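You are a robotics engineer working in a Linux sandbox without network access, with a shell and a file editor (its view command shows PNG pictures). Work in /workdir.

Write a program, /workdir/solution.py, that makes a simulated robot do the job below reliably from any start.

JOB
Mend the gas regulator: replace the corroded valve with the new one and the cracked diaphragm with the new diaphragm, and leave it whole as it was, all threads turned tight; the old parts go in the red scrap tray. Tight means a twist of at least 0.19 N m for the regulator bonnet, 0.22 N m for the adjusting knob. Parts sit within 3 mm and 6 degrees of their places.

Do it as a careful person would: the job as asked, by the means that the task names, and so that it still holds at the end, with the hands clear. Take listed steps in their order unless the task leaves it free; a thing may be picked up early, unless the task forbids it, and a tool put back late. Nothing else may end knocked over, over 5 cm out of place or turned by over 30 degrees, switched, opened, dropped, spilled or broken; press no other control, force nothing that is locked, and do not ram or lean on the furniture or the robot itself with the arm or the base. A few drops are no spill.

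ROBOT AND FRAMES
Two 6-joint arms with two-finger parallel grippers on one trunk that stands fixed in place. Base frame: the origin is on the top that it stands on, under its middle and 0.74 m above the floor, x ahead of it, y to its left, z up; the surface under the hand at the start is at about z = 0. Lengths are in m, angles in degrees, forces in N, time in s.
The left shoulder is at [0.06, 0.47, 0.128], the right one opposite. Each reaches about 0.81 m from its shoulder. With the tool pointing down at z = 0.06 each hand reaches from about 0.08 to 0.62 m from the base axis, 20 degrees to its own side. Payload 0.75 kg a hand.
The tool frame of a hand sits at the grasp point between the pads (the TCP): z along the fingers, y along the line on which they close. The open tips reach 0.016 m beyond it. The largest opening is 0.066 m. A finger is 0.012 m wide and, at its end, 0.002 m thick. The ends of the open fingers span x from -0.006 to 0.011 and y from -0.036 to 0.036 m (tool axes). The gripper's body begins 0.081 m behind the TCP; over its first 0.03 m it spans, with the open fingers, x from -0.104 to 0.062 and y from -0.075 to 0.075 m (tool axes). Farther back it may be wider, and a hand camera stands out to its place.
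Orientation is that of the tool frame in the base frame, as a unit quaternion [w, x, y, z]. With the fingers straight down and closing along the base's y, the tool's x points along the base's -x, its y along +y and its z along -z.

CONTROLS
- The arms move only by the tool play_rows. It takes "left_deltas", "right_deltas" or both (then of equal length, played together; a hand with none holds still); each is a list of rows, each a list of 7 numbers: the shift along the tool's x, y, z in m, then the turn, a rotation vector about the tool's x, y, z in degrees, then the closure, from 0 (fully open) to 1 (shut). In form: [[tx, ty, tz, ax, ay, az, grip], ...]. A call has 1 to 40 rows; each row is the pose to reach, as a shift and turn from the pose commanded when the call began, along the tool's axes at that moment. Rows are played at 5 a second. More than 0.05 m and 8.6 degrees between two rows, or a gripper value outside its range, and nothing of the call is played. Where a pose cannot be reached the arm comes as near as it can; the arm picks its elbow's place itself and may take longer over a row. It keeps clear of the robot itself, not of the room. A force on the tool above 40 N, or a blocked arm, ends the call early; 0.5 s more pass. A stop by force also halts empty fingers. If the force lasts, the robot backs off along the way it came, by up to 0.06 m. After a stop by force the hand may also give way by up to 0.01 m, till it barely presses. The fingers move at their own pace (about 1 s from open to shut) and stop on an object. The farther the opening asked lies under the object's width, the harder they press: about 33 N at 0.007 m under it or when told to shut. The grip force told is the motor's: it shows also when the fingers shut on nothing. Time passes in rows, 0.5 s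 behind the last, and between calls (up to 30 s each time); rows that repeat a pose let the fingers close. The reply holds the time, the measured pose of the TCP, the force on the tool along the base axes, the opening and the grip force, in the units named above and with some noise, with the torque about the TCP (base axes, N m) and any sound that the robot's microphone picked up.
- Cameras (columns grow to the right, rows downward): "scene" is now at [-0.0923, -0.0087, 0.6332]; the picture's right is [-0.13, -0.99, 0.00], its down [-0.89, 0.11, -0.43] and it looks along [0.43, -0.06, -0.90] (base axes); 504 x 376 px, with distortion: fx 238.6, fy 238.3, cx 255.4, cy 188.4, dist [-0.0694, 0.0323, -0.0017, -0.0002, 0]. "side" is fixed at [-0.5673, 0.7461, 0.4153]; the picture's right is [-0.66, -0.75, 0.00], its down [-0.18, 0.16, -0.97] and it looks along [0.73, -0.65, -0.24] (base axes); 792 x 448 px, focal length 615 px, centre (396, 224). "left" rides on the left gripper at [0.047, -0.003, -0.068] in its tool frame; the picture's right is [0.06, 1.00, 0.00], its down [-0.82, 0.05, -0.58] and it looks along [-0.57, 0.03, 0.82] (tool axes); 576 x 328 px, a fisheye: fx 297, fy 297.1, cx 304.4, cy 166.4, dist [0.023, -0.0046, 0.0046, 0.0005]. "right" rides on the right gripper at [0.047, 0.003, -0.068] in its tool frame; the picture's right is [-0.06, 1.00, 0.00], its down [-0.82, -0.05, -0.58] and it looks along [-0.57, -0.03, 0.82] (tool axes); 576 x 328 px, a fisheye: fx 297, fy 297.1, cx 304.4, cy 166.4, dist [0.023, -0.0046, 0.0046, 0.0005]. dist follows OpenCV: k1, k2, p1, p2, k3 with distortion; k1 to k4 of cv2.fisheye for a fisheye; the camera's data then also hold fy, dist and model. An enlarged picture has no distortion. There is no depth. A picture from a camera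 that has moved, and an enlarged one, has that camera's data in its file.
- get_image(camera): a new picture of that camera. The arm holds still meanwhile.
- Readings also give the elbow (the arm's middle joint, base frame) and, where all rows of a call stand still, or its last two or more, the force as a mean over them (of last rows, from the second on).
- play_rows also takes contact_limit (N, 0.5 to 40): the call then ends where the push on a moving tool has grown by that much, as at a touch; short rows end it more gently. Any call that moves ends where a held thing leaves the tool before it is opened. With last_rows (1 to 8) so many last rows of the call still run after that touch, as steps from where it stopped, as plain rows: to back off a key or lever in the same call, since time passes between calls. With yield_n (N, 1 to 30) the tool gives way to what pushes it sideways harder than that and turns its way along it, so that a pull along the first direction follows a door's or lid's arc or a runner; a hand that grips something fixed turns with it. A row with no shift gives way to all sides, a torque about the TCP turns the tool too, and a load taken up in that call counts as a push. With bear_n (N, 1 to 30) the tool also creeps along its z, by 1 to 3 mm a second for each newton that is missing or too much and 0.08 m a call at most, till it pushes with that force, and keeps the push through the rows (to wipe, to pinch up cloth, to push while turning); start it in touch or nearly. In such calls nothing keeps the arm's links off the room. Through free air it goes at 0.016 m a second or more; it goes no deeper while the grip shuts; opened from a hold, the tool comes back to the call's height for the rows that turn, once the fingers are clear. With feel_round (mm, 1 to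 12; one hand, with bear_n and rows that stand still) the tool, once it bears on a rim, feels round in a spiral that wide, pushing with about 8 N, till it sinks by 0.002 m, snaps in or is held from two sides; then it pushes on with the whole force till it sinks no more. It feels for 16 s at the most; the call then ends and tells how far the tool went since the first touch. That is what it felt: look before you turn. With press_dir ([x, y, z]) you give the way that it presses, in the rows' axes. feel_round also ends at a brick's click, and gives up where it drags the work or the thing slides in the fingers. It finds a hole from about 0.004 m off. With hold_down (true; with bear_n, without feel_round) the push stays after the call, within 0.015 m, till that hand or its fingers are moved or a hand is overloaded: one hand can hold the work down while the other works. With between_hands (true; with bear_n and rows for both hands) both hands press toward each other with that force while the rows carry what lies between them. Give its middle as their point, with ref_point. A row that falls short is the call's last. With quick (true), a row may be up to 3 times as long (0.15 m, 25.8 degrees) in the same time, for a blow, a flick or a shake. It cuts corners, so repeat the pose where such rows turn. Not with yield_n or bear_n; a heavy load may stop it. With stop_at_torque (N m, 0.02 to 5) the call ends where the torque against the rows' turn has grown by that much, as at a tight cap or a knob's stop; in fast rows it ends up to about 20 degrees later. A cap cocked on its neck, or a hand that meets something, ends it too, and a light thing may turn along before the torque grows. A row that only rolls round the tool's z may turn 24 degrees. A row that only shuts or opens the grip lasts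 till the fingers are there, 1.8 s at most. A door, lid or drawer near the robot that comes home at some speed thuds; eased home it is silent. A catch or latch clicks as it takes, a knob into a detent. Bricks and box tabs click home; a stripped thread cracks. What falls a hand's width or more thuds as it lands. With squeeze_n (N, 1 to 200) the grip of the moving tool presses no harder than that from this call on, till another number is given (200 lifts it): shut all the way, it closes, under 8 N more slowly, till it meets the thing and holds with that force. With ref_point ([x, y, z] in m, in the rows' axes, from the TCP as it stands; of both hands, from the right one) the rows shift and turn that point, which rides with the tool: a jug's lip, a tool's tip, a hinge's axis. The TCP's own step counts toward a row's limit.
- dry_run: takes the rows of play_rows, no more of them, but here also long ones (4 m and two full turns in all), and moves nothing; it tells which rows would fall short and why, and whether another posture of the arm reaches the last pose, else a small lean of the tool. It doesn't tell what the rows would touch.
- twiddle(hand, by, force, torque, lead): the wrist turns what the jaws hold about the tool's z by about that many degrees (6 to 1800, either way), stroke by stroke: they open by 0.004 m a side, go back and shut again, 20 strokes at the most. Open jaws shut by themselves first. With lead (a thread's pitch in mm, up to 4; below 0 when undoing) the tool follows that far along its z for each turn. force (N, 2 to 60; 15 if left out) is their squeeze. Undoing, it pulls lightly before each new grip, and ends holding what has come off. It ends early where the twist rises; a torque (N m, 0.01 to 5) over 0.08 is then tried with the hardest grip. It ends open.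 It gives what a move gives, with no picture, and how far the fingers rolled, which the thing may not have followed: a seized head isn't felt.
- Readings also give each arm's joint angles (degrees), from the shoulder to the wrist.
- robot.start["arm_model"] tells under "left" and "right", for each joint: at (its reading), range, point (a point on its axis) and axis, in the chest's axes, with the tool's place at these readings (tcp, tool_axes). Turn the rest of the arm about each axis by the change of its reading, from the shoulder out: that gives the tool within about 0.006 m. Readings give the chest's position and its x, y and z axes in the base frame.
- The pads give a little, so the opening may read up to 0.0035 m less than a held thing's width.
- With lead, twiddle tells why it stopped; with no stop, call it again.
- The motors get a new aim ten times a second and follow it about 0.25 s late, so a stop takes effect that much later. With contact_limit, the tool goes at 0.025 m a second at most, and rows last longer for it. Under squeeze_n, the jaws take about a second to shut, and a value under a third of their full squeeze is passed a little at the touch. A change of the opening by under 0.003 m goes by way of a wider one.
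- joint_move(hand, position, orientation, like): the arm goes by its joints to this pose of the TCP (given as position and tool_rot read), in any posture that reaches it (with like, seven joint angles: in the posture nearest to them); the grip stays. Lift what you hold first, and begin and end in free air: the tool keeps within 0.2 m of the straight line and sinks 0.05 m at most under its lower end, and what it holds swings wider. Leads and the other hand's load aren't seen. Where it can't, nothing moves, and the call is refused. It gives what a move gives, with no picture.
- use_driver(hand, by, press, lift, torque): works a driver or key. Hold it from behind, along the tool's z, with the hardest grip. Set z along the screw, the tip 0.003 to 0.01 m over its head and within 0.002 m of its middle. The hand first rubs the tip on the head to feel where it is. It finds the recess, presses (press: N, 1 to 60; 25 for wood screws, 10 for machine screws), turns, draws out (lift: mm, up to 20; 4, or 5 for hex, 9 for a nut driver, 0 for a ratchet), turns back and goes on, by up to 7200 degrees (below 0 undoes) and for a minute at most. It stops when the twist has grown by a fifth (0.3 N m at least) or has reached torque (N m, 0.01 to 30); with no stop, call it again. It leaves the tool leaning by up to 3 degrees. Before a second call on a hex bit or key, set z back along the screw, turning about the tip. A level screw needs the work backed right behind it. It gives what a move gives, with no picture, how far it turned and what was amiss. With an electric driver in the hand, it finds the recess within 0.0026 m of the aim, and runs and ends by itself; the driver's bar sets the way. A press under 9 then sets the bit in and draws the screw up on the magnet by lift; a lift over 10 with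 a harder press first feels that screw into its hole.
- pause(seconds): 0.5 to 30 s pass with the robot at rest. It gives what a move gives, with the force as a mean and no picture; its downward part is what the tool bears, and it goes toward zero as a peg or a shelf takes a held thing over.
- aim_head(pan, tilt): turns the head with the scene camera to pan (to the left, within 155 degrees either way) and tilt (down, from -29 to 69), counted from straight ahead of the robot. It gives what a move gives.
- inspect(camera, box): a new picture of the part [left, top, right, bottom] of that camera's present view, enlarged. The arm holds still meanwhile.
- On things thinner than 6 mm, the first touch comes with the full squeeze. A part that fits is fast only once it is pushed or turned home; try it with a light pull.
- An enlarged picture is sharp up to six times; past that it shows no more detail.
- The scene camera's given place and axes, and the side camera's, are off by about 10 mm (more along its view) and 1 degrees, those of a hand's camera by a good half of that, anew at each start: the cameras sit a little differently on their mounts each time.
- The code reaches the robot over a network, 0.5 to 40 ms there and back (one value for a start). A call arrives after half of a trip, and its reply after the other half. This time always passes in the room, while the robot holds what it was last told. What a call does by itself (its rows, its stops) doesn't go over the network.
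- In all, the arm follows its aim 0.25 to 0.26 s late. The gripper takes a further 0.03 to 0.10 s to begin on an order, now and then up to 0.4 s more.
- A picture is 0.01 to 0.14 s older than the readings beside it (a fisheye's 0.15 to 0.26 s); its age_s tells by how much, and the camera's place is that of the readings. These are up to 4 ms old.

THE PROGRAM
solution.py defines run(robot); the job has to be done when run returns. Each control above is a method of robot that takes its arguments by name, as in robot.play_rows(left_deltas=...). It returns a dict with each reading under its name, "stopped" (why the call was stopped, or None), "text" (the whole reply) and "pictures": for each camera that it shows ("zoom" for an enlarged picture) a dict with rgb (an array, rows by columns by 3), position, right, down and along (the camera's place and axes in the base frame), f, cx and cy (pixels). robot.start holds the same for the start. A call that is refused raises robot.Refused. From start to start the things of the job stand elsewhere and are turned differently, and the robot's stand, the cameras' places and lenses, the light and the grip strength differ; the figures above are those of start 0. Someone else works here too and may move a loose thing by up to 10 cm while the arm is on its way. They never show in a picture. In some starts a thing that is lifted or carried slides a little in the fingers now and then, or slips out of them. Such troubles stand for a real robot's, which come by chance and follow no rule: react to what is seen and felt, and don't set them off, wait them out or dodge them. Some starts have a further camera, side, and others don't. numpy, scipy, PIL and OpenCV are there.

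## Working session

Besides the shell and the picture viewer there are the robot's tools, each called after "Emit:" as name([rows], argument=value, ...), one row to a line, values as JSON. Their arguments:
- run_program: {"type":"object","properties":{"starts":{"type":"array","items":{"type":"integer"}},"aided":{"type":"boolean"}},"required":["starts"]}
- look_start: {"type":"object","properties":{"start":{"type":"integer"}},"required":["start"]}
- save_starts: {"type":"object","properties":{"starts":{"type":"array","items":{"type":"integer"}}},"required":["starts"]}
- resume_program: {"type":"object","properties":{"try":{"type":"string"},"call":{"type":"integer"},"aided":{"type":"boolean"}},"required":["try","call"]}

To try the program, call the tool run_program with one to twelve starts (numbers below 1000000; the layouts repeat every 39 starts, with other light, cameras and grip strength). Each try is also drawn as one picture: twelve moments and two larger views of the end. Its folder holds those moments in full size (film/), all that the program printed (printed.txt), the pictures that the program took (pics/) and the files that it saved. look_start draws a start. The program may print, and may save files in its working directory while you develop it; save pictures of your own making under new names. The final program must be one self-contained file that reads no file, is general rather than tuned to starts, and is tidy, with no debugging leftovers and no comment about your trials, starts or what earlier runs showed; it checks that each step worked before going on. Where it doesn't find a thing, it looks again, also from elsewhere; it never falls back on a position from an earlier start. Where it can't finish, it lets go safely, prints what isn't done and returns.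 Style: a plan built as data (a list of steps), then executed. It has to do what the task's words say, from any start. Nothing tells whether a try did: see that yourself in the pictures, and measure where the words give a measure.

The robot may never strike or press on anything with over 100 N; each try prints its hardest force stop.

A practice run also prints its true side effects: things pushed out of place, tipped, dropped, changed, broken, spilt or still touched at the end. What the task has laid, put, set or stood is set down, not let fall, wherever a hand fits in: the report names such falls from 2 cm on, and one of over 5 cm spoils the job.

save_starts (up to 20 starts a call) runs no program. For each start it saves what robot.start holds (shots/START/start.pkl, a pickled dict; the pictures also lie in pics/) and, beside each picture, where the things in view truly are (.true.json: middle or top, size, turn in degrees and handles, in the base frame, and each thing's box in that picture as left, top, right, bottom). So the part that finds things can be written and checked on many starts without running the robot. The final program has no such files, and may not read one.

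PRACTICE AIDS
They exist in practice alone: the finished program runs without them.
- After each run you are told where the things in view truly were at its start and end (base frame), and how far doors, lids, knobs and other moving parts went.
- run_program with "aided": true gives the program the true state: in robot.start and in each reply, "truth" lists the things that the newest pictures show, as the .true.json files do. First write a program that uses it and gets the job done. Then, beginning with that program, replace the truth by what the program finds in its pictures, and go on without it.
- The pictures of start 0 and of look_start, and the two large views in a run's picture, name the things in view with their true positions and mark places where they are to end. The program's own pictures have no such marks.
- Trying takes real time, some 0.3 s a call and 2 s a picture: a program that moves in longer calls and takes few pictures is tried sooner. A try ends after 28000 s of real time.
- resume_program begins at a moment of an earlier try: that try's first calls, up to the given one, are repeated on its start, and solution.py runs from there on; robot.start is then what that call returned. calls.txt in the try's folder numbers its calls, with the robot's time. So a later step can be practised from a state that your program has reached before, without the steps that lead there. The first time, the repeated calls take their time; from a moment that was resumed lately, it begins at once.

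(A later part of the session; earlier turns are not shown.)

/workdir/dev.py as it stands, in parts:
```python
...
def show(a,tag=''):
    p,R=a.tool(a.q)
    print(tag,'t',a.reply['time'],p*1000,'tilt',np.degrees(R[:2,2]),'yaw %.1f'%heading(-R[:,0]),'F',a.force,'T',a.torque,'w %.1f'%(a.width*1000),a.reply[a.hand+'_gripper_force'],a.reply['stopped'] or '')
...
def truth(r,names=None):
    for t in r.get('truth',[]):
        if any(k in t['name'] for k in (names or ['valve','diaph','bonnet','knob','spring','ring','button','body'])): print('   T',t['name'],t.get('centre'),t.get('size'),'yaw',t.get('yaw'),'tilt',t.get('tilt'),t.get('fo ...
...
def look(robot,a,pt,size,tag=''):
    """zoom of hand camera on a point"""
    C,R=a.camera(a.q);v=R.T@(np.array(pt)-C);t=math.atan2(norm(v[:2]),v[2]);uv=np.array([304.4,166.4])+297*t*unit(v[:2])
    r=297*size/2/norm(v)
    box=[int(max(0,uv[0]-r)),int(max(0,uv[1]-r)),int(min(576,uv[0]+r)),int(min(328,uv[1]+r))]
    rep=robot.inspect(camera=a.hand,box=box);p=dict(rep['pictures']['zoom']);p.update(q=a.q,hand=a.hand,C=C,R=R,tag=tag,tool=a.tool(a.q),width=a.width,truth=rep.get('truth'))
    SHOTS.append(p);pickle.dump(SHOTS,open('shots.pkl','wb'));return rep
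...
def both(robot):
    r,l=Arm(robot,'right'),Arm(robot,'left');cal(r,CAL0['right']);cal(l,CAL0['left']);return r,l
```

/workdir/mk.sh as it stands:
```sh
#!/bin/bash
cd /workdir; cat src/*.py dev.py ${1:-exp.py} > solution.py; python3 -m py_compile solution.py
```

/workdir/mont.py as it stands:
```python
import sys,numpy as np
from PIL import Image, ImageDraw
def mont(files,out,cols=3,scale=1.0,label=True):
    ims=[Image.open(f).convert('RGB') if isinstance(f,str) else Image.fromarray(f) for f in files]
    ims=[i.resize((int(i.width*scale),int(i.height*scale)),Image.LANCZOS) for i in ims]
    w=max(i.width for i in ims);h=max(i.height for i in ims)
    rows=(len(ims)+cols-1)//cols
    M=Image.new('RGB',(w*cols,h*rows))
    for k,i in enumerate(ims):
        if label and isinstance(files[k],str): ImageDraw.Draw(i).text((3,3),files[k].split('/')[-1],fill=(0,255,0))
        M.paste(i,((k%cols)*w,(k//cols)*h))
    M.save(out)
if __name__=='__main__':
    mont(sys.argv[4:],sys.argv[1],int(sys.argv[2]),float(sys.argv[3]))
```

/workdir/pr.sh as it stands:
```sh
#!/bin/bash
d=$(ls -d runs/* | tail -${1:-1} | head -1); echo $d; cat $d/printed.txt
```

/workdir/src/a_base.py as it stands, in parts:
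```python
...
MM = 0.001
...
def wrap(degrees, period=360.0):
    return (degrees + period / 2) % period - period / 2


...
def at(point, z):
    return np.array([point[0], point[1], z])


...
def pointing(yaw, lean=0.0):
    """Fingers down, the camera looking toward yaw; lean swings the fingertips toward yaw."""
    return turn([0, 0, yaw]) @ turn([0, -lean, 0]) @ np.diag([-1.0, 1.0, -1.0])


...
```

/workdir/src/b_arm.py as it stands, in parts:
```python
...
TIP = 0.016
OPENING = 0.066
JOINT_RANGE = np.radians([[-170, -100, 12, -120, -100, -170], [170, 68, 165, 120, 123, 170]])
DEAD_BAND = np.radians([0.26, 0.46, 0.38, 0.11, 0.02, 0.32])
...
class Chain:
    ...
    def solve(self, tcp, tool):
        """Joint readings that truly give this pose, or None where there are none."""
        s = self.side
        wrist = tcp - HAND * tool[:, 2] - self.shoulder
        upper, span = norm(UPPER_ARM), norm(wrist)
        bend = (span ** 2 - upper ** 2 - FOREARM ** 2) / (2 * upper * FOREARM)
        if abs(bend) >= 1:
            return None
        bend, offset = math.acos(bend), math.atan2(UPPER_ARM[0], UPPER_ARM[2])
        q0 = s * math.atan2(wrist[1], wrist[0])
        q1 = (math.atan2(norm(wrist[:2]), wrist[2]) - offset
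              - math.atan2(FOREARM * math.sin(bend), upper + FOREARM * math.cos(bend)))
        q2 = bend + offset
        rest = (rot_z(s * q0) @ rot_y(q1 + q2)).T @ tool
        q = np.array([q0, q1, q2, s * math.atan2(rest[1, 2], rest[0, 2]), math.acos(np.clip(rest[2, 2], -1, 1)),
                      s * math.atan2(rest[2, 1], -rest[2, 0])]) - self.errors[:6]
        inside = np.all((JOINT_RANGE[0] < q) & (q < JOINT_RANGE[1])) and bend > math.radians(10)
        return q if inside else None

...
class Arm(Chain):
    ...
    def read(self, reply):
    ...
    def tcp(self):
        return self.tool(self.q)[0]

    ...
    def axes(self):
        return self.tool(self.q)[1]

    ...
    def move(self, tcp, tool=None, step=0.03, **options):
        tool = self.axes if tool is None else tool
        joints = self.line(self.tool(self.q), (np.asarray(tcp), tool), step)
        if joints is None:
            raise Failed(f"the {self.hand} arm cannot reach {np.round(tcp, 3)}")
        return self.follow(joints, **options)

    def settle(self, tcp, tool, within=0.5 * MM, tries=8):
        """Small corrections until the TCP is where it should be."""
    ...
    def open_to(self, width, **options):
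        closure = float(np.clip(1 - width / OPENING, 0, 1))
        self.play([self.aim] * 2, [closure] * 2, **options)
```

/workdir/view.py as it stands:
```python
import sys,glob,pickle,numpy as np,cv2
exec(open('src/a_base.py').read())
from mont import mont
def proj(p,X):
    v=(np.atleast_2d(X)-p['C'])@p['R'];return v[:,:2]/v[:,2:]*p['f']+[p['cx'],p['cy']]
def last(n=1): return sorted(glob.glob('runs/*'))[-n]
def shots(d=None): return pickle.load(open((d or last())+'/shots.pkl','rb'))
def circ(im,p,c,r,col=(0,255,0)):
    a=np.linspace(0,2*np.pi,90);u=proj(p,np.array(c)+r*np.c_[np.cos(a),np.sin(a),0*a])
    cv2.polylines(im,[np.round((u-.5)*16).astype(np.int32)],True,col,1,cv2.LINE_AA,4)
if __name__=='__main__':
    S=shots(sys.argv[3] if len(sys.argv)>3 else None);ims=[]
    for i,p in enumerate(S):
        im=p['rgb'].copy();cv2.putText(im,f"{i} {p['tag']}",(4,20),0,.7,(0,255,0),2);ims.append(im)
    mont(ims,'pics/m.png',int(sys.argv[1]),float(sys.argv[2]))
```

Emit:
resume_program(try="010_start0", call=25, aided=true)

```text
start 0: the program crashed; ended at 224 s after 0 calls; force stops 0; side effects: none; picture: runs/011_start0/film.png
truly, at the start (base frame, m): regulator body middle [0.25, -0.026, 0.036], turned -94.0 degrees; new valve middle [0.059, 0.146, 0.011], turned 126.0 degrees; new diaphragm middle [0.302, 0.129, 0.01], turned 146.0 degrees; regulator bonnet middle [0.242, -0.025, 0.093], turned -94.0 degrees; adjusting knob middle [0.242, -0.025, 0.133], turned -94.0 degrees; scrap tray top [0.33, -0.28, 0.004], turned -83.0 degrees; regulator leaflet middle [0.532, 0.031, 0.133], turned -92.0 degrees; service board middle [0.254, 0.269, 0.005], turned -92.0 degrees; red scrap tray middle [0.33, -0.28, 0.014], turned -83.0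 degrees
truly, at the end (base frame, m): regulator body middle [0.25, -0.026, 0.036], turned -93.0 degrees; new valve middle [0.059, 0.146, 0.011], turned 126.0 degrees; new diaphragm middle [0.302, 0.129, 0.01], turned 146.0 degrees; regulator bonnet middle [0.242, -0.025, 0.098], turned 37.0 degrees; adjusting knob middle [0.242, -0.025, 0.138], turned 37.0 degrees; scrap tray top [0.33, -0.28, 0.004], turned -83.0 degrees; service board middle [0.254, 0.269, 0.005], turned -92.0 degrees; regulator leaflet middle [0.532, 0.031, 0.133], turned -92.0 degrees; red scrap tray middle [0.33, -0.28, 0.014], turned -83.0 degrees; red towel middle [0.277, 0.57, 0.02], its own corners [[0.238, 0.565, 0.001], [0.199, 0.5, 0.022], [0.226, 0.526, 0.032], [0.307, 0.693, 0.001]], 25% lying open
 t 224.0 [239.   -22.51 148.97] tilt [ 0.19 -2.03] yaw -113.9 F [ 0.7 -0.8 -0.9] T [-0.03  0.04  0.  ] w 65.8 0.1 
Traceback (most recent call last):
  File "solution.py", line 320, in run
    r.move(r.tcp+[0,0,0.035])
    ~~~~~~^^^^^^^^^^^^^^^^^^^
  File "solution.py", line 266, in move
    raise Failed(f"the {self.hand} arm cannot reach {np.round(tcp, 3)}")
<run_path>.Failed: the right arm cannot reach [ 0.24 -0.02  0.18]
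```

```bash
cd /workdir; python3 view.py 4 0.7; ./pr.sh | head -22
```

```text
runs/011_start0
 t 224.0 [239.   -22.51 148.97] tilt [ 0.19 -2.03] yaw -113.9 F [ 0.7 -0.8 -0.9] T [-0.03  0.04  0.  ] w 65.8 0.1 
Traceback (most recent call last):
  File "solution.py", line 320, in run
    r.move(r.tcp+[0,0,0.035])
    ~~~~~~^^^^^^^^^^^^^^^^^^^
  File "solution.py", line 266, in move
    raise Failed(f"the {self.hand} arm cannot reach {np.round(tcp, 3)}")
<run_path>.Failed: the right arm cannot reach [ 0.24 -0.02  0.18]Traceback (most recent call last):
  File "/workdir/view.py", line 12, in <module>
    S=shots(sys.argv[3] if len(sys.argv)>3 else None);ims=[]
  File "/workdir/view.py", line 7, in shots
    def shots(d=None): return pickle.load(open((d or last())+'/shots.pkl','rb'))
                                          ~~~~^^^^^^^^^^^^^^^^^^^^^^^^^^^^^^^^^
FileNotFoundError: [Errno 2] No such file or directory: 'runs/011_start0/shots.pkl'
```

View /workdir/pics/m.png

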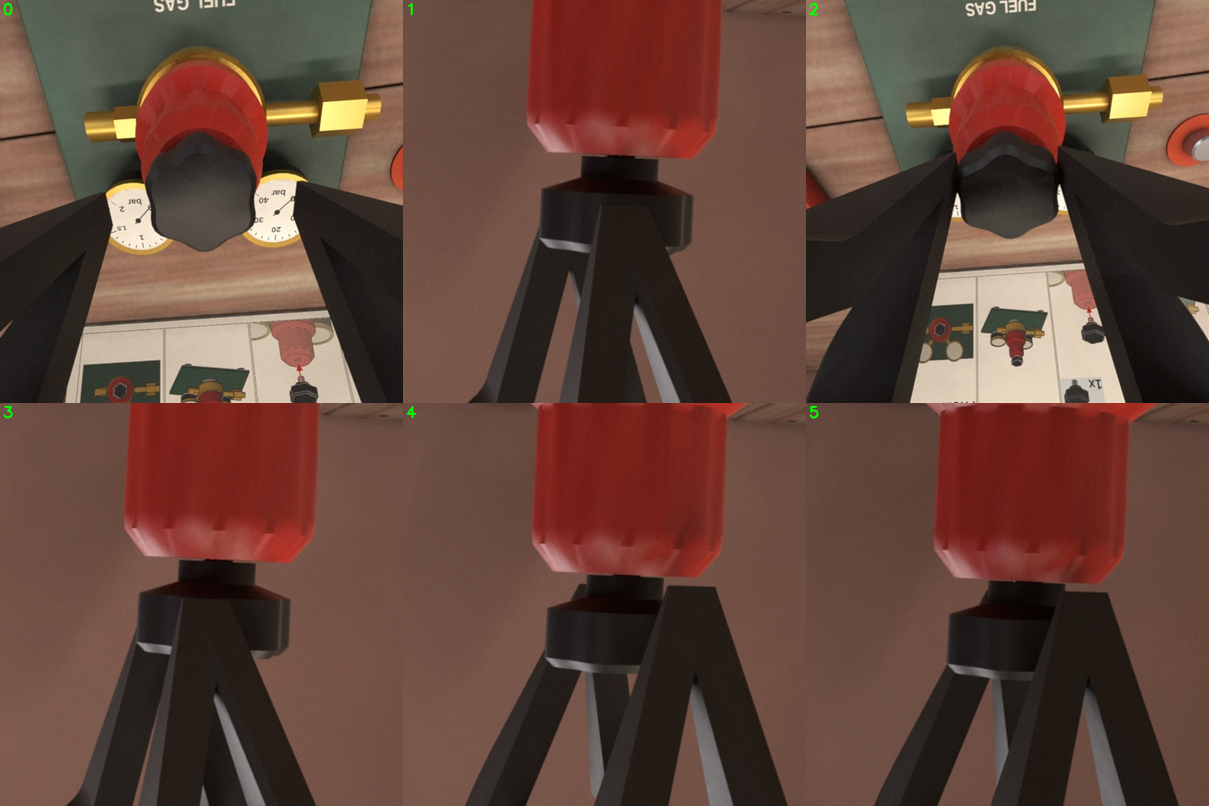

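```bash
cd /workdir; python3 - <<'E'
s=open('src/b_arm.py').read()
s=s.replace("        inside = np.all","        q[5] = wrap(q[5], 2 * math.pi)\n        inside = np.all").replace("-100, -170], [170, 68, 165, 120, 123, 170]]","-100, -174], [170, 68, 165, 120, 123, 174]]")
open('src/b_arm.py','w').write(s)
E
./mk.sh
```

```text
(no output)
```

Emit:
resume_program(try="010_start0", call=25, aided=true)

```text
start 0: the program ran to its end; ended at 281 s after 47 calls; force stops 0; side effects: none; picture: runs/012_start0/film.png
truly, at the start (base frame, m): regulator body middle [0.25, -0.026, 0.036], turned -94.0 degrees; new valve middle [0.059, 0.146, 0.011], turned 126.0 degrees; new diaphragm middle [0.302, 0.129, 0.01], turned 146.0 degrees; regulator bonnet middle [0.242, -0.025, 0.093], turned -94.0 degrees; adjusting knob middle [0.242, -0.025, 0.133], turned -94.0 degrees; scrap tray top [0.33, -0.28, 0.004], turned -83.0 degrees; regulator leaflet middle [0.532, 0.031, 0.133], turned -92.0 degrees; service board middle [0.254, 0.269, 0.005], turned -92.0 degrees; red scrap tray middle [0.33, -0.28, 0.014], turned -83.0 degrees
truly, at the end (base frame, m): regulator body middle [0.25, -0.026, 0.036], turned -93.0 degrees; new valve middle [0.059, 0.146, 0.011], turned 126.0 degrees; new diaphragm middle [0.302, 0.129, 0.01], turned 146.0 degrees; slip ring middle [0.242, -0.026, 0.075], turned -93.0 degrees; pressure spring middle [0.242, -0.026, 0.088], turned -93.0 degrees; spring button middle [0.242, -0.026, 0.108], turned -93.0 degrees; regulator bonnet middle [0.133, -0.201, 0.035], turned 10.0 degrees; adjusting knob middle [0.133, -0.201, 0.075], turned 10.0 degrees; cracked diaphragm middle [0.242, -0.026, 0.076], turned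 -93.0 degrees; scrap tray top [0.33, -0.28, 0.004], turned -83.0 degrees; service board middle [0.254, 0.269, 0.005], turned -92.0 degrees; regulator leaflet middle [0.532, 0.031, 0.133], turned -92.0 degrees; red scrap tray middle [0.33, -0.28, 0.014], turned -83.0 degrees; red towel middle [0.277, 0.57, 0.02], its own corners [[0.238, 0.565, 0.001], [0.199, 0.5, 0.022], [0.226, 0.526, 0.032], [0.307, 0.693, 0.001]], 25% lying open
 0.075] [0.046, 0.046, 0.012] yaw -93.0 tilt 0 [0.069, 0.081]
   T pressure spring [0.242, -0.026, 0.088] [0.032, 0.032, 0.038] yaw -93.0 tilt 0 [0.069, 0.107]
   T spring button [0.242, -0.026, 0.108] [0.032, 0.032, 0.015] yaw -93.0 tilt 0 [0.101, 0.116]
   T regulator bonnet [0.134, -0.202, 0.161] [0.06, 0.06, 0.069] yaw 9.0 tilt 1 [0.126, 0.196]
   T adjusting knob [0.133, -0.201, 0.201] [0.036, 0.036, 0.032] yaw 9.0 tilt 1 [0.185, 0.218]
   T cracked diaphragm [0.242, -0.026, 0.076] [0.046, 0.046, 0.019] yaw -93.0 tilt 0 [0.066, 0.085]
   T regulator body [0.25, -0.026, 0.036] [0.19, 0.145, 0.072] yaw -93.0 tilt 0 [0.0, 0.072]
   T new valve [0.059, 0.146, 0.011] [0.014, 0.014, 0.022] yaw 126.0 tilt 0 [0.0, 0.022]
   T new diaphragm [0.302, 0.129, 0.01] [0.046, 0.046, 0.019] yaw 146.0 tilt 0 [0.0, 0.019]
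   T slip ring [0.242, -0.026, 0.075] [0.046, 0.046, 0.012] yaw -93.0 tilt 0 [0.069, 0.081]
   T pressure spring [0.242, -0.026, 0.088] [0.032, 0.032, 0.038] yaw -93.0 tilt 0 [0.069, 0.107]
   T spring button [0.242, -0.026, 0.108] [0.032, 0.032, 0.015] yaw -93.0 tilt 0 [0.101, 0.116]
   T regulator bonnet [0.134, -0.202, 0.161] [0.06, 0.06, 0.069] yaw 9.0 tilt 1 [0.126, 0.196]
   T adjusting knob [0.133, -0.201, 0.201] [0.036, 0.036, 0.032] yaw 9.0 tilt 1 [0.185, 0.218]
   T cracked diaphragm [0.242, -0.026, 0.076] [0.046, 0.046, 0.019] yaw -93.0 tilt 0 [0.066, 0.085]
down 0.120 t 264.8 [ 128.92 -200.12  120.66] tilt [-0.36 -0.06] yaw 100.1 F [ 1.  -0.1  0.6] T [-0.04  0.02  0.05] w 34.1 32.9 
down 0.108 t 266.1 [ 129.36 -200.23  107.78] tilt [-0.38 -0.11] yaw 100.4 F [-0.4  0.2  0.4] T [-0.07 -0.03 -0.07] w 34.1 33.0 
down 0.100 t 267.2 [ 129.72 -200.27   99.3 ] tilt [-0.43 -0.15] yaw 100.4 F [-0.2  0.  -0.2] T [-0.07 -0.03 -0.02] w 34.1 33.1 
down 0.097 t 268.4 [ 130.08 -199.74   96.51] tilt [-0.44 -0.07] yaw 100.4 F [-0.9  0.5  0. ] T [-0.04  0.01 -0.03] w 34.1 33.1 
down 0.094 t 269.5 [ 130.03 -199.88   93.8 ] tilt [-0.44 -0.03] yaw 100.5 F [-0.3 -0.2 -0.5] T [-0.07 -0.05 -0.03] w 34.1 32.7 
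down 0.091 t 270.6 [ 129.95 -199.85   91.91] tilt [-0.45 -0.02] yaw 100.4 F [ 0.4 -1.7  5.7] T [-0.06  0.06 -0.02] w 34.1 32.9 
down 0.088 t 271.8 [ 130.06 -199.87   91.85] tilt [-0.45  0.11] yaw 100.6 F [ 0.4 -4.3 15.6] T [-0.26  0.29  0.15] w 34.1 33.0 
 t 272.9 [ 130.38 -199.1    87.72] tilt [-0.39  0.28] yaw 100.5 F [0.7 1.3 1.6] T [ 0.   -0.05  0.08] w 50.2 0.0 
   T regulator bonnet [0.133, -0.201, 0.035] [0.06, 0.06, 0.069] yaw 10.0 tilt 0 [0.0, 0.069]
```

```bash
cd /workdir; python3 view.py 4 0.75; ./pr.sh | grep -v '   T ' | head -9
```

```text
runs/012_start0
 t 224.0 [239.   -22.51 148.97] tilt [ 0.19 -2.03] yaw -113.9 F [ 0.7 -0.8 -0.9] T [-0.03  0.04  0.  ] w 65.8 0.1 
st t 239.3 [237.69 -25.5  180.15] tilt [ 0.23 -0.03] yaw 126.7 F [ 0.3  0.4 -2. ] T [0.01 0.01 0.03] w 49.9 0.0 
st t 249.5 [237.69 -25.78 154.76] tilt [0.04 0.  ] yaw 127.3 F [1.8 4.6 1.1] T [-0.04  0.03 -0.02] w 49.9 0.0 
grip t 250.6 [236.81 -25.3  154.92] tilt [-0.1   0.23] yaw 127.3 F [3.6 6.1 2.3] T [-0.11  0.06 -0.02] w 34.1 33.6 
lift t 252.1 [236.47 -26.32 163.8 ] tilt [-0.21 -0.13] yaw 127.0 F [-1.6 -2.6 -3.7] T [0.08 0.   0.02] w 34.1 33.1 
lift t 253.9 [236.76 -26.08 175.3 ] tilt [-0.19 -0.12] yaw 126.9 F [-1.5 -3.2 -3.1] T [0.06 0.01 0.05] w 34.1 33.0 
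lift t 256.1 [236.66 -26.57 197.66] tilt [-0.12 -0.11] yaw 127.2 F [-2.7 -4.5 -4.6] T [ 0.02 -0.04 -0.06] w 34.1 33.2 
lift t 258.2 [236.94 -26.46 220.43] tilt [-0.13 -0.19] yaw 127.0 F [-2.6 -7.1 -4.1] T [0.07 0.02 0.08] w 34.1 32.8 
```

View /workdir/pics/m.png

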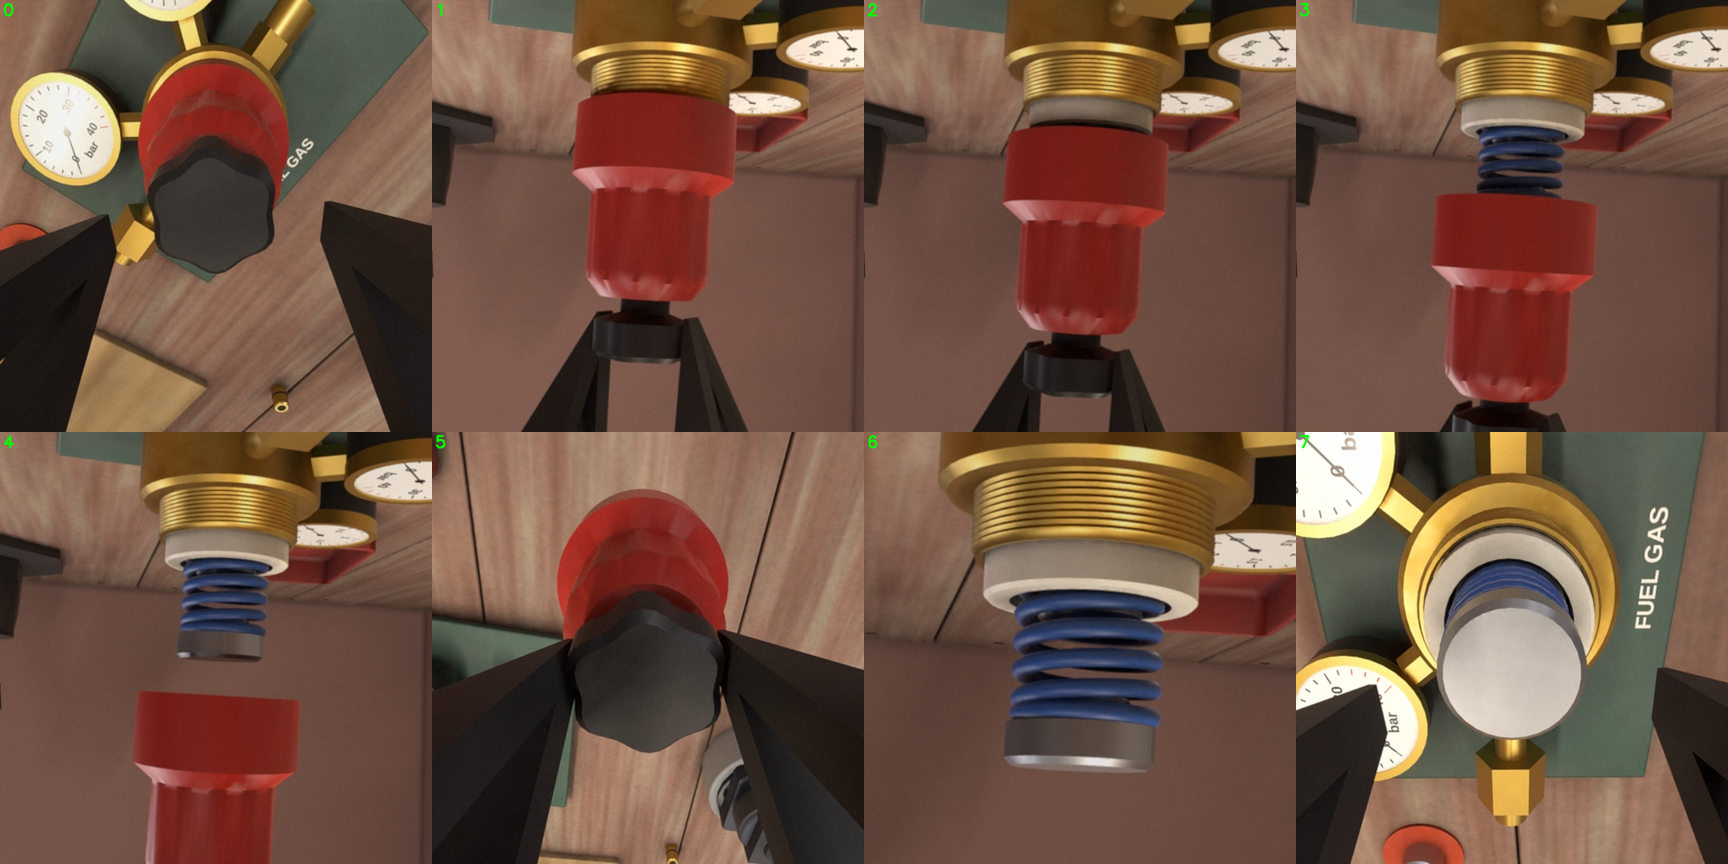

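```bash
cd /workdir
tail -1 runs/012_start0/calls.txt
cat >> dev.py <<'E'
def take(robot,a,c,ztip,w,R,sq,l=None):
    a.move(at(a.tcp,max(a.tcp[2],0.15)));a.move(at(c,0.15),R);a.open_to(w)
    a.move(at(c,ztip+TIP+0.018),R,step=.015);a.settle(at(c,ztip+TIP+0.018),R)
    look(robot,a,at(c,ztip),0.09,'before')
    a.move(at(c,ztip+TIP),R,step=.005);a.settle(at(c,ztip+TIP),R,0.8*MM,4);show(a,'at')
    a.open_to(0,squeeze_n=sq);show(a,'grip')
    a.move(at(c,ztip+TIP+0.025),R,step=.004,free=False);show(a,'lift')
    a.move(at(c,max(0.13,ztip+TIP+0.04)),R,step=.01)
    rep=look(robot,a,a.tcp-[0,0,0.02],0.07,'held')
    if l: rep=look(robot,l,at(c,0.1),0.11,'side')
    return rep
def put(robot,a,P,ztip,R,w):
    a.move(at(P,a.tcp[2]),R);a.move(at(P,ztip+TIP+0.008),R,step=.015);show(a,'above')
    for k in range(8):
        z=ztip+TIP+0.004-0.002*k;f0=a.force[2];a.move(at(P,z),R,free=False)
        if a.force[2]-f0>2.5: break
    show(a,'touch %.1f'%(z*1000));a.move(a.tcp,R,free=False);a.open_to(w);a.move(at(P,ztip+TIP+0.035),R,step=.01)
    return look(robot,a,at(P,ztip),0.09,'put')
E
cat > exp.py <<'E'
def run(robot):
    r,l=both(robot);r.closure=1-r.width/OPENING
    c=np.array([0.2375,-0.0255,0]);R=pointing(90)
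    truth(take(robot,r,c,0.096,0.045,R,10,l),['spring'])
    truth(put(robot,r,[0.21,-0.2],0.027,R,0.045),['spring'])
    truth(take(robot,r,c,0.0745,0.058,R,10,l),['ring'])
    truth(put(robot,r,[0.17,-0.27],0.0055,R,0.058),['p ring'])
    truth(take(robot,r,c,0.075,0.034,R,10,l),['diaph','valve'])
    truth(put(robot,r,[0.34,-0.17],0.009,R,0.034),['diaph','valve'])
    r.move(at(r.tcp,.15));r.move(at(c,0.15),R);r.open_to(0.04);r.move(at(c,0.11),R)
    truth(look(robot,r,at(c,0.066),0.09),['valve'])
    look(robot,l,at(c,0.07),0.09)
E
./mk.sh
```

```text
72 280.6 s inspect
```

Emit:
resume_program(try="012_start0", call=72, aided=true)

```text
start 0: the program ran to its end; ended at 402 s after 97 calls; force stops 0; side effects: none; picture: runs/013_start0/film.png
truly, at the start (base frame, m): regulator body middle [0.25, -0.026, 0.036], turned -94.0 degrees; new valve middle [0.059, 0.146, 0.011], turned 126.0 degrees; new diaphragm middle [0.302, 0.129, 0.01], turned 146.0 degrees; regulator bonnet middle [0.242, -0.025, 0.093], turned -94.0 degrees; adjusting knob middle [0.242, -0.025, 0.133], turned -94.0 degrees; scrap tray top [0.33, -0.28, 0.004], turned -83.0 degrees; regulator leaflet middle [0.532, 0.031, 0.133], turned -92.0 degrees; service board middle [0.254, 0.269, 0.005], turned -92.0 degrees; red scrap tray middle [0.33, -0.28, 0.014], turned -83.0 degrees
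truly, at the end (base frame, m): regulator body middle [0.25, -0.026, 0.036], turned -93.0 degrees; new valve middle [0.059, 0.146, 0.011], turned 126.0 degrees; new diaphragm middle [0.302, 0.129, 0.01], turned 146.0 degrees; slip ring middle [0.171, -0.272, 0.006], turned -93.0 degrees; pressure spring middle [0.212, -0.201, 0.019], turned -94.0 degrees; spring button middle [0.212, -0.202, 0.04], turned -94.0 degrees; regulator bonnet middle [0.133, -0.201, 0.035], turned 10.0 degrees; adjusting knob middle [0.133, -0.201, 0.075], turned 10.0 degrees; corroded valve middle [0.242, -0.026, 0.069], turned -93.0 degrees; cracked diaphragm middle [0.342, -0.171, 0.01], turned -93.0 degrees; scrap tray top [0.33, -0.28, 0.004], turned -83.0 degrees; service board middle [0.254, 0.269, 0.005], turned -92.0 degrees; red scrap tray middle [0.33, -0.28, 0.014], turned -83.0 degrees; regulator leaflet middle [0.532, 0.031, 0.133], turned -92.0 degrees; red towel middle [0.277, 0.57, 0.02], its own corners [[0.238, 0.565, 0.001], [0.199, 0.5, 0.022], [0.226, 0.526, 0.032], [0.307, 0.693, 0.001]], 25% lying open
t 0 [0.0, 0.038]
   T spring button [0.212, -0.202, 0.04] [0.032, 0.032, 0.015] yaw -94.0 tilt 0 [0.032, 0.047]
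at t 334.0 [238.15 -25.18  90.48] tilt [ 0.11 -0.09] yaw 89.5 F [-0.4 -1.6 -2. ] T [-0.02 -0.05  0.05] w 58.0 0.1 
grip t 335.9 [238.03 -24.69  91.02] tilt [0.07 0.05] yaw 89.5 F [ 0.2 -1.6 -0.1] T [0.06 0.   0.05] w 45.5 7.9 
lift t 338.3 [236.54 -26.24 111.35] tilt [-0.21 -0.14] yaw 90.3 F [ 0.6  0.5 -2.4] T [ 0.03  0.   -0.05] w 45.5 8.3 
   T slip ring [0.24, -0.027, 0.11] [0.046, 0.046, 0.012] yaw -92.0 tilt 1 [0.104, 0.116]
   T pressure spring [0.212, -0.201, 0.019] [0.032, 0.032, 0.038] yaw -94.0 tilt 0 [0.0, 0.038]
   T spring button [0.212, -0.202, 0.04] [0.032, 0.032, 0.015] yaw -94.0 tilt 0 [0.032, 0.047]
above t 345.4 [ 170.19 -270.68   27.44] tilt [ 0.09 -0.16] yaw 90.1 F [0.9 0.6 1.3] T [-0.02  0.07  0.04] w 45.5 8.3 
touch 19.5 t 349.9 [ 170.04 -270.37   21.83] tilt [ 0.11 -0.13] yaw 90.0 F [ 0.2 -1.7  8.6] T [-0.05  0.03  0.08] w 45.5 8.5 
   T slip ring [0.171, -0.272, 0.006] [0.046, 0.046, 0.012] yaw -93.0 tilt 0 [0.0, 0.012]
at t 377.0 [237.55 -25.28  90.2 ] tilt [ 0.02 -0.04] yaw 90.3 F [-2.4 -4.8 -0.5] T [ 0.03  0.   -0.08] w 34.3 0.1 
grip t 378.7 [238.15 -25.21  90.81] tilt [ 0.1  -0.17] yaw 90.3 F [-1.1 -4.7 -0.2] T [ 0.03 -0.06  0.04] w 22.1 8.5 
lift t 381.0 [236.86 -26.85 110.45] tilt [-0.29 -0.82] yaw 90.1 F [ 1.4 -0.7 -2.7] T [ 0.01 -0.02  0.03] w 22.1 8.2 
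   T new valve [0.059, 0.146, 0.011] [0.014, 0.014, 0.022] yaw 126.0 tilt 0 [0.0, 0.022]
   T new diaphragm [0.302, 0.129, 0.01] [0.046, 0.046, 0.019] yaw 146.0 tilt 0 [0.0, 0.019]
   T corroded valve [0.242, -0.026, 0.069] [0.014, 0.014, 0.022] yaw -93.0 tilt 0 [0.058, 0.08]
   T cracked diaphragm [0.239, -0.028, 0.111] [0.046, 0.046, 0.019] yaw -93.0 tilt 0 [0.101, 0.121]
above t 387.3 [ 341.66 -167.43   36.57] tilt [0.16 0.24] yaw 90.0 F [0.4 1.  1.4] T [-0.08  0.03 -0.01] w 22.1 7.9 
touch 23.0 t 391.8 [ 339.7  -169.58   23.95] tilt [0.06 0.25] yaw 90.2 F [ 0.8 -0.1  5. ] T [-0.08  0.11 -0.03] w 22.1 9.0 
   T new valve [0.059, 0.146, 0.011] [0.014, 0.014, 0.022] yaw 126.0 tilt 0 [0.0, 0.022]
   T new diaphragm [0.302, 0.129, 0.01] [0.046, 0.046, 0.019] yaw 146.0 tilt 0 [0.0, 0.019]
   T cracked diaphragm [0.342, -0.171, 0.01] [0.046, 0.046, 0.019] yaw -93.0 tilt 0 [0.0, 0.019]
   T new valve [0.059, 0.146, 0.011] [0.014, 0.014, 0.022] yaw 126.0 tilt 0 [0.0, 0.022]
   T corroded valve [0.242, -0.026, 0.069] [0.014, 0.014, 0.022] yaw -93.0 tilt 0 [0.058, 0.08]
```

```bash
cd /workdir; python3 view.py 5 0.65; ./pr.sh | head -14
```

```text
runs/013_start0
at t 300.7 [237.39 -24.9  113.19] tilt [0.08 0.14] yaw 90.2 F [ 1.1  1.1 -1.9] T [-0.04  0.    0.06] w 45.0 0.1 
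grip t 302.4 [237.5  -24.17 115.09] tilt [0.15 0.27] yaw 90.2 F [ 0.1 -0.5  0.1] T [-0.04  0.01  0.02] w 32.0 9.7 
lift t 304.5 [237.1  -24.36 133.99] tilt [-0.19  0.02] yaw 90.1 F [-0.3  1.1 -3.5] T [ 0.02 -0.03  0.06] w 32.0 9.6 
   T pressure spring [0.241, -0.026, 0.122] [0.032, 0.032, 0.038] yaw -94.0 tilt 1 [0.103, 0.142]
   T spring button [0.241, -0.026, 0.143] [0.032, 0.032, 0.015] yaw -94.0 tilt 1 [0.135, 0.151]
above t 311.0 [ 210.93 -201.85   51.45] tilt [ 0.33 -0.  ] yaw 90.2 F [0.6 0.  0.2] T [-0.02 -0.01 -0.06] w 32.0 9.8 
touch 45.0 t 313.2 [ 210.01 -200.1    46.28] tilt [ 0.09 -0.11] yaw 89.5 F [-0.1 -1.1  5.8] T [-0.05  0.05  0.03] w 32.0 9.6 
   T pressure spring [0.212, -0.201, 0.019] [0.032, 0.032, 0.038] yaw -94.0 tilt 0 [0.0, 0.038]
   T spring button [0.212, -0.202, 0.04] [0.032, 0.032, 0.015] yaw -94.0 tilt 0 [0.032, 0.047]
at t 334.0 [238.15 -25.18  90.48] tilt [ 0.11 -0.09] yaw 89.5 F [-0.4 -1.6 -2. ] T [-0.02 -0.05  0.05] w 58.0 0.1 
grip t 335.9 [238.03 -24.69  91.02] tilt [0.07 0.05] yaw 89.5 F [ 0.2 -1.6 -0.1] T [0.06 0.   0.05] w 45.5 7.9 
lift t 338.3 [236.54 -26.24 111.35] tilt [-0.21 -0.14] yaw 90.3 F [ 0.6  0.5 -2.4] T [ 0.03  0.   -0.05] w 45.5 8.3 
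   T slip ring [0.24, -0.027, 0.11] [0.046, 0.046, 0.012] yaw -92.0 tilt 1 [0.104, 0.116]
```

View /workdir/pics/m.png

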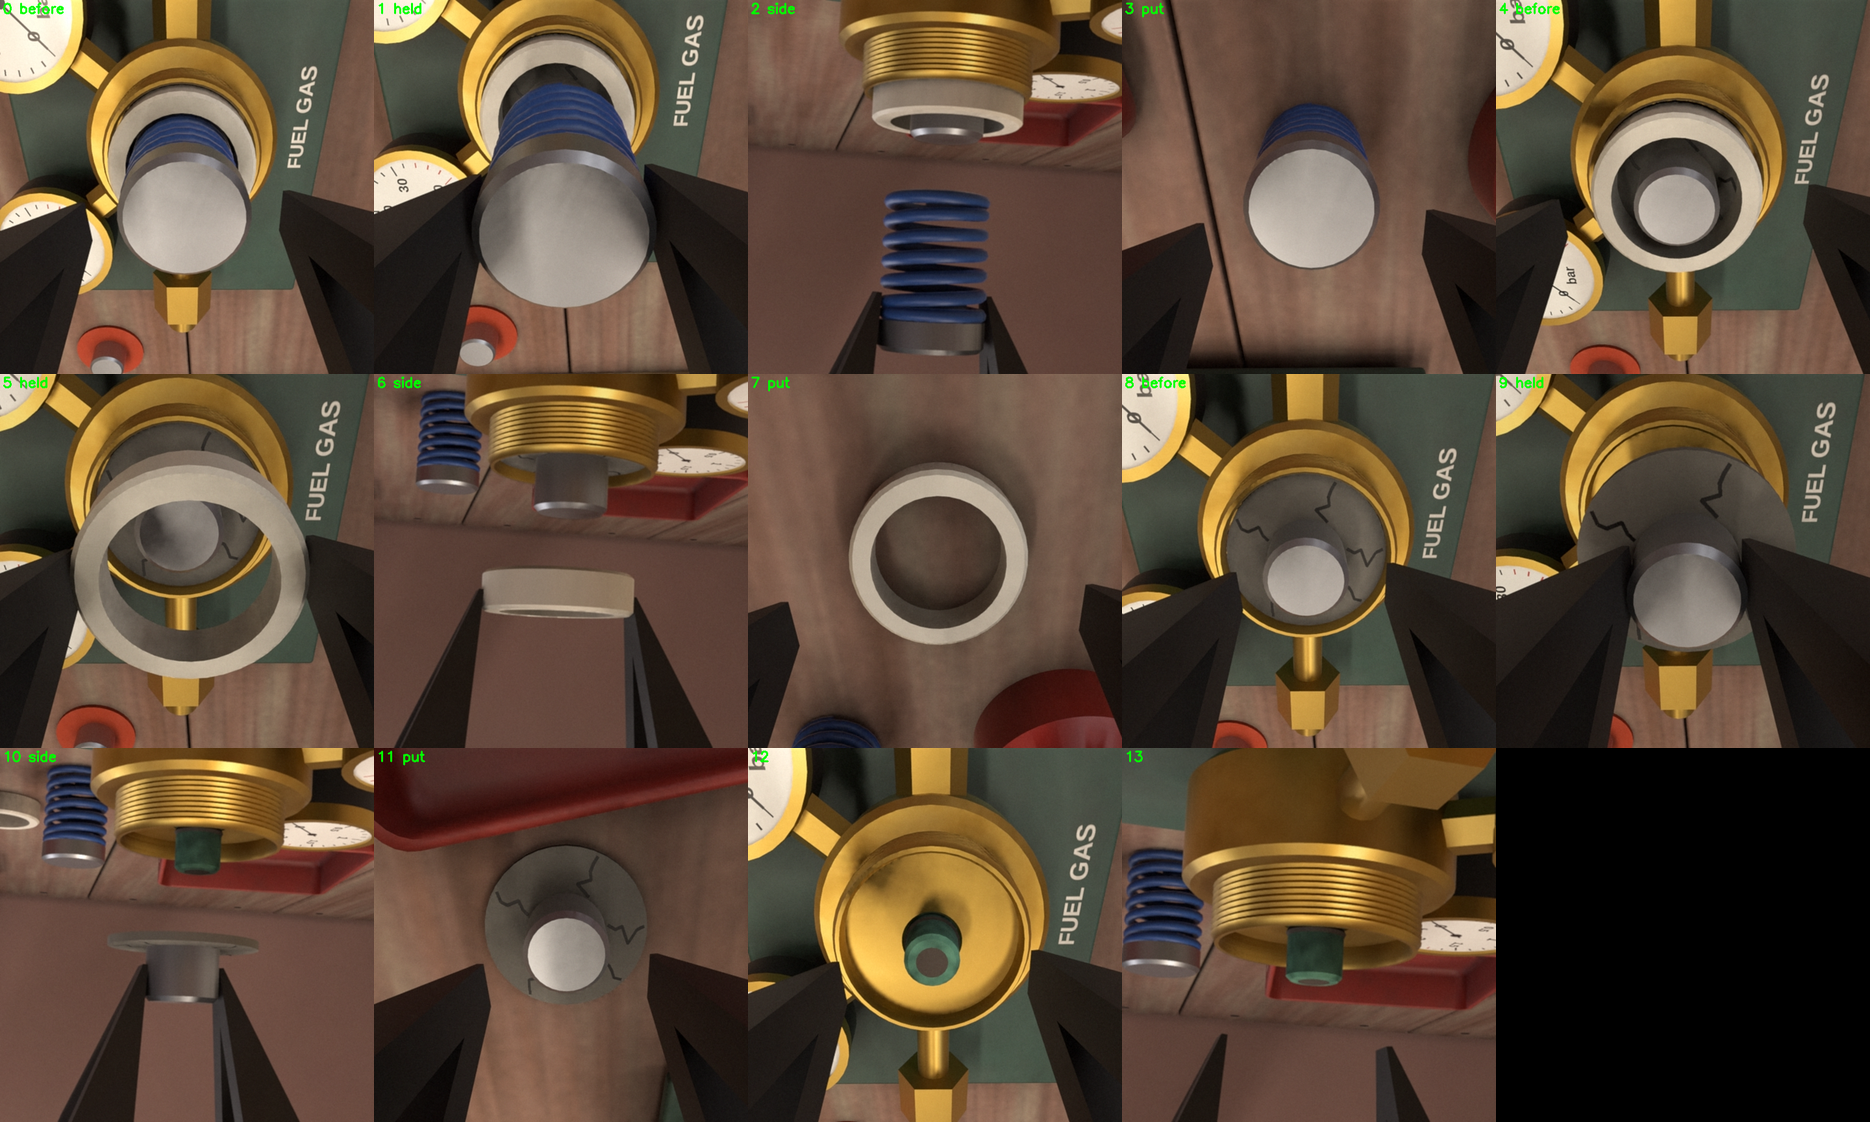

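```bash
cd /workdir
tail -1 runs/013_start0/calls.txt
cat >> dev.py <<'E'
def insert(robot,a,c,z0,z1,R,off):
    P=c+np.array([off[0],off[1],0])*MM
    a.move(at(P,z0+0.004),R,step=.005,free=False);a.settle(at(P,z0+0.002),R);s='off %s: '%(off,);f0=None
    for z in np.arange(z0,z1-0.0041,-0.002):
        a.move(at(P,z),R,free=False);d=(a.tcp-at(c,z1))*1000;f0=a.force[2] if f0 is None else f0
        s+='(%.1f %.1f %.1f|%.0f) '%(*d,a.force[2])
        if a.force[2]-f0>5: break
    print(s)
def under(robot,r,l,tag):
    l.move(l.tcp+[0,0.02,0.0]);P=np.array([0.25,-0.04,0.2]);r.move(at(r.tcp,0.17));r.move(P,pointing(70,45))
    look(robot,l,r.tcp+0.02*r.axes[:,2],0.08,tag);r.move(at(P,0.17),pointing(90));l.move(l.tcp-[0,0.02,0.0])
E
cat > exp.py <<'E'
def run(robot):
    r,l=both(robot);r.closure=1-r.width/OPENING
    c=np.array([0.2375,-0.0255,0]);R=pointing(90)
    take(robot,r,c,0.0725,0.026,R,10,l)
    r.move(at(c,0.11)+[0,-0.03,0]);look(robot,r,at(c,0.07),0.07,'empty')
    under(robot,r,l,'valve')
    r.move(at(c,0.12),R)
    for off in ((0,0),(1,0),(0,1),(2,0),(0,-2),(0,0)):
        insert(robot,r,c,0.0885+0.009,0.0885,R,off)
    r.open_to(0.026);r.move(at(c,0.12),R,step=.005);truth(look(robot,r,at(c,0.07),0.07,'in'),['corr'])
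    take(robot,r,[0.34,-0.17],0.009,0.034,R,10)
    under(robot,r,l,'dia')
    r.move(at(c,0.12),R)
    for off in ((0,0),(1,0),(0,1),(2,0),(0,-2),(0,0)):
        insert(robot,r,c,0.091+0.015,0.091,R,off)
    r.open_to(0.034);r.move(at(c,0.12),R,step=.005);truth(look(robot,r,at(c,0.07),0.07,'in'),['crac'])
E
./mk.sh
```

```text
169 402.4 s inspect
```

Emit:
resume_program(try="013_start0", call=169, aided=true)

```text
start 0: the program ran to its end; ended at 645 s after 199 calls; force stops 0; side effects: none; picture: runs/014_start0/film.png
truly, at the start (base frame, m): regulator body middle [0.25, -0.026, 0.036], turned -94.0 degrees; new valve middle [0.059, 0.146, 0.011], turned 126.0 degrees; new diaphragm middle [0.302, 0.129, 0.01], turned 146.0 degrees; regulator bonnet middle [0.242, -0.025, 0.093], turned -94.0 degrees; adjusting knob middle [0.242, -0.025, 0.133], turned -94.0 degrees; scrap tray top [0.33, -0.28, 0.004], turned -83.0 degrees; regulator leaflet middle [0.532, 0.031, 0.133], turned -92.0 degrees; service board middle [0.254, 0.269, 0.005], turned -92.0 degrees; red scrap tray middle [0.33, -0.28, 0.014], turned -83.0 degrees
truly, at the end (base frame, m): regulator body middle [0.25, -0.026, 0.036], turned -93.0 degrees; new valve middle [0.059, 0.146, 0.011], turned 126.0 degrees; new diaphragm middle [0.302, 0.129, 0.01], turned 146.0 degrees; slip ring middle [0.171, -0.272, 0.006], turned -93.0 degrees; pressure spring middle [0.212, -0.201, 0.019], turned -94.0 degrees; spring button middle [0.212, -0.202, 0.04], turned -94.0 degrees; regulator bonnet middle [0.133, -0.201, 0.035], turned 10.0 degrees; adjusting knob middle [0.133, -0.201, 0.075], turned 10.0 degrees; cracked diaphragm middle [0.245, -0.029, 0.087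], turned -86.0 degrees; scrap tray top [0.33, -0.28, 0.004], turned -83.0 degrees; service board middle [0.254, 0.269, 0.005], turned -92.0 degrees; regulator leaflet middle [0.532, 0.031, 0.133], turned -92.0 degrees; red scrap tray middle [0.33, -0.28, 0.014], turned -83.0 degrees; red towel middle [0.277, 0.57, 0.02], its own corners [[0.238, 0.565, 0.001], [0.199, 0.5, 0.022], [0.226, 0.526, 0.032], [0.307, 0.693, 0.001]], 25% lying open
at t 420.2 [236.71 -25.65  88.51] tilt [0.04 0.  ] yaw 90.1 F [0.6 0.1 1.4] T [-0.03 -0.05  0.06] w 26.5 0.1 
grip t 422.1 [238.06 -27.62  86.11] tilt [ 0.04 -0.27] yaw 89.9 F [ 1.5 -1.1 -0.1] T [ 0.04 -0.04  0.04] w 13.3 8.7 
lift t 424.5 [236.58 -25.57 106.88] tilt [-0.24 -0.47] yaw 89.8 F [ 1.3 -0.4 -2.7] T [ 0.02 -0.03 -0.03] w 13.3 8.4 
off (0, 0): (-0.6 -0.3 8.6|0) (-0.7 -0.4 6.4|1) (-0.0 -0.5 5.4|1) (1.0 -1.3 2.8|4) (1.1 -1.8 1.1|2) (1.2 -1.8 -0.2|2) (1.1 -1.6 -1.8|2) 
off (1, 0): (-0.2 -1.1 10.8|-0) (0.3 0.1 9.3|1) (0.5 0.3 8.7|1) (0.6 0.5 7.6|2) (0.9 0.8 6.4|2) (1.3 1.0 4.8|7) 
off (0, 1): (-1.2 1.0 10.3|1) (-0.3 0.4 8.8|1) (-0.3 0.5 7.7|2) (-0.5 0.7 5.2|1) (-0.4 1.0 5.0|6) 
off (2, 0): (1.4 0.5 9.7|1) (1.8 0.4 8.9|1) (1.9 0.2 5.7|1) (1.9 0.7 5.0|2) (1.8 0.8 4.8|6) (1.7 0.9 4.7|9) 
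off (0, -2): (0.0 -2.2 9.0|2) (-0.4 -3.1 7.6|-0) (-0.2 -2.6 6.8|1) (0.2 -1.8 6.4|1) (0.5 -1.6 4.0|1) (0.7 -1.7 2.6|2) (1.0 -1.9 0.5|3) 
off (0, 0): (-0.5 -0.7 10.9|1) (-0.6 -0.5 9.3|1) (-0.1 -0.3 7.9|2) (0.1 0.1 5.4|0) (0.1 0.2 4.7|6) 
   T corroded valve [0.243, -0.029, 0.071] [0.014, 0.014, 0.022] yaw -89.0 tilt 30 [0.058, 0.085]
at t 526.5 [ 340.02 -169.9    23.81] tilt [-0.03 -0.09] yaw 90.2 F [-0.3 -0.3  1.2] T [0.03 0.   0.02] w 34.3 0.1 
grip t 528.3 [ 340.08 -170.82   22.74] tilt [ 0.15 -0.17] yaw 90.3 F [-0.1 -0.1  2.1] T [0.07 0.05 0.12] w 21.8 8.3 
lift t 530.6 [ 338.64 -170.66   47.54] tilt [-0.36 -0.34] yaw 89.9 F [ 0.  -1.4 -2.1] T [-0.04 -0.05  0.08] w 21.8 8.2 
off (0, 0): (0.9 0.5 14.7|4) (1.0 0.9 14.3|6) (1.0 1.0 13.8|7) (1.3 1.7 13.2|8) (1.3 2.2 11.8|8) (1.5 2.2 11.4|7) (1.9 2.5 10.3|8) (2.1 2.8 9.1|11) 
off (1, 0): (1.8 -0.5 13.7|-0) (0.7 0.6 13.1|-0) (0.8 0.9 11.3|4) (2.0 0.9 10.2|2) (2.5 0.5 9.3|4) (3.5 0.8 8.4|8) 
off (0, 1): (-0.2 -0.0 13.9|1) (-0.3 0.8 12.8|-0) (1.1 0.7 11.0|2) (1.7 1.1 10.7|4) (2.0 1.3 10.2|5) (2.4 1.2 9.3|5) (3.0 1.3 8.9|7) 
off (2, 0): (2.7 -0.5 14.5|0) (2.8 -0.3 12.8|1) (2.9 -0.3 9.5|3) (3.2 0.1 9.0|2) (3.6 0.4 8.4|5) (3.7 0.1 7.3|8) 
off (0, -2): (-0.3 -2.1 16.1|0) (0.3 -1.9 15.5|0) (0.4 -1.5 14.5|1) (0.3 -1.5 13.1|2) (0.5 -1.2 11.8|1) (0.8 -0.8 10.9|4) (1.5 -0.4 9.7|4) (1.9 -0.3 9.4|5) (2.9 -0.4 8.5|6) 
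off (0, 0): (0.5 -1.0 13.5|-0) (1.2 1.2 13.6|-0) (0.5 -0.4 11.3|1) (0.6 -0.2 10.8|2) (1.3 0.2 10.0|4) (1.7 0.3 9.5|4) (2.6 0.6 8.8|8) 
   T cracked diaphragm [0.245, -0.029, 0.087] [0.046, 0.046, 0.019] yaw -86.0 tilt 11 [0.073, 0.101]
```

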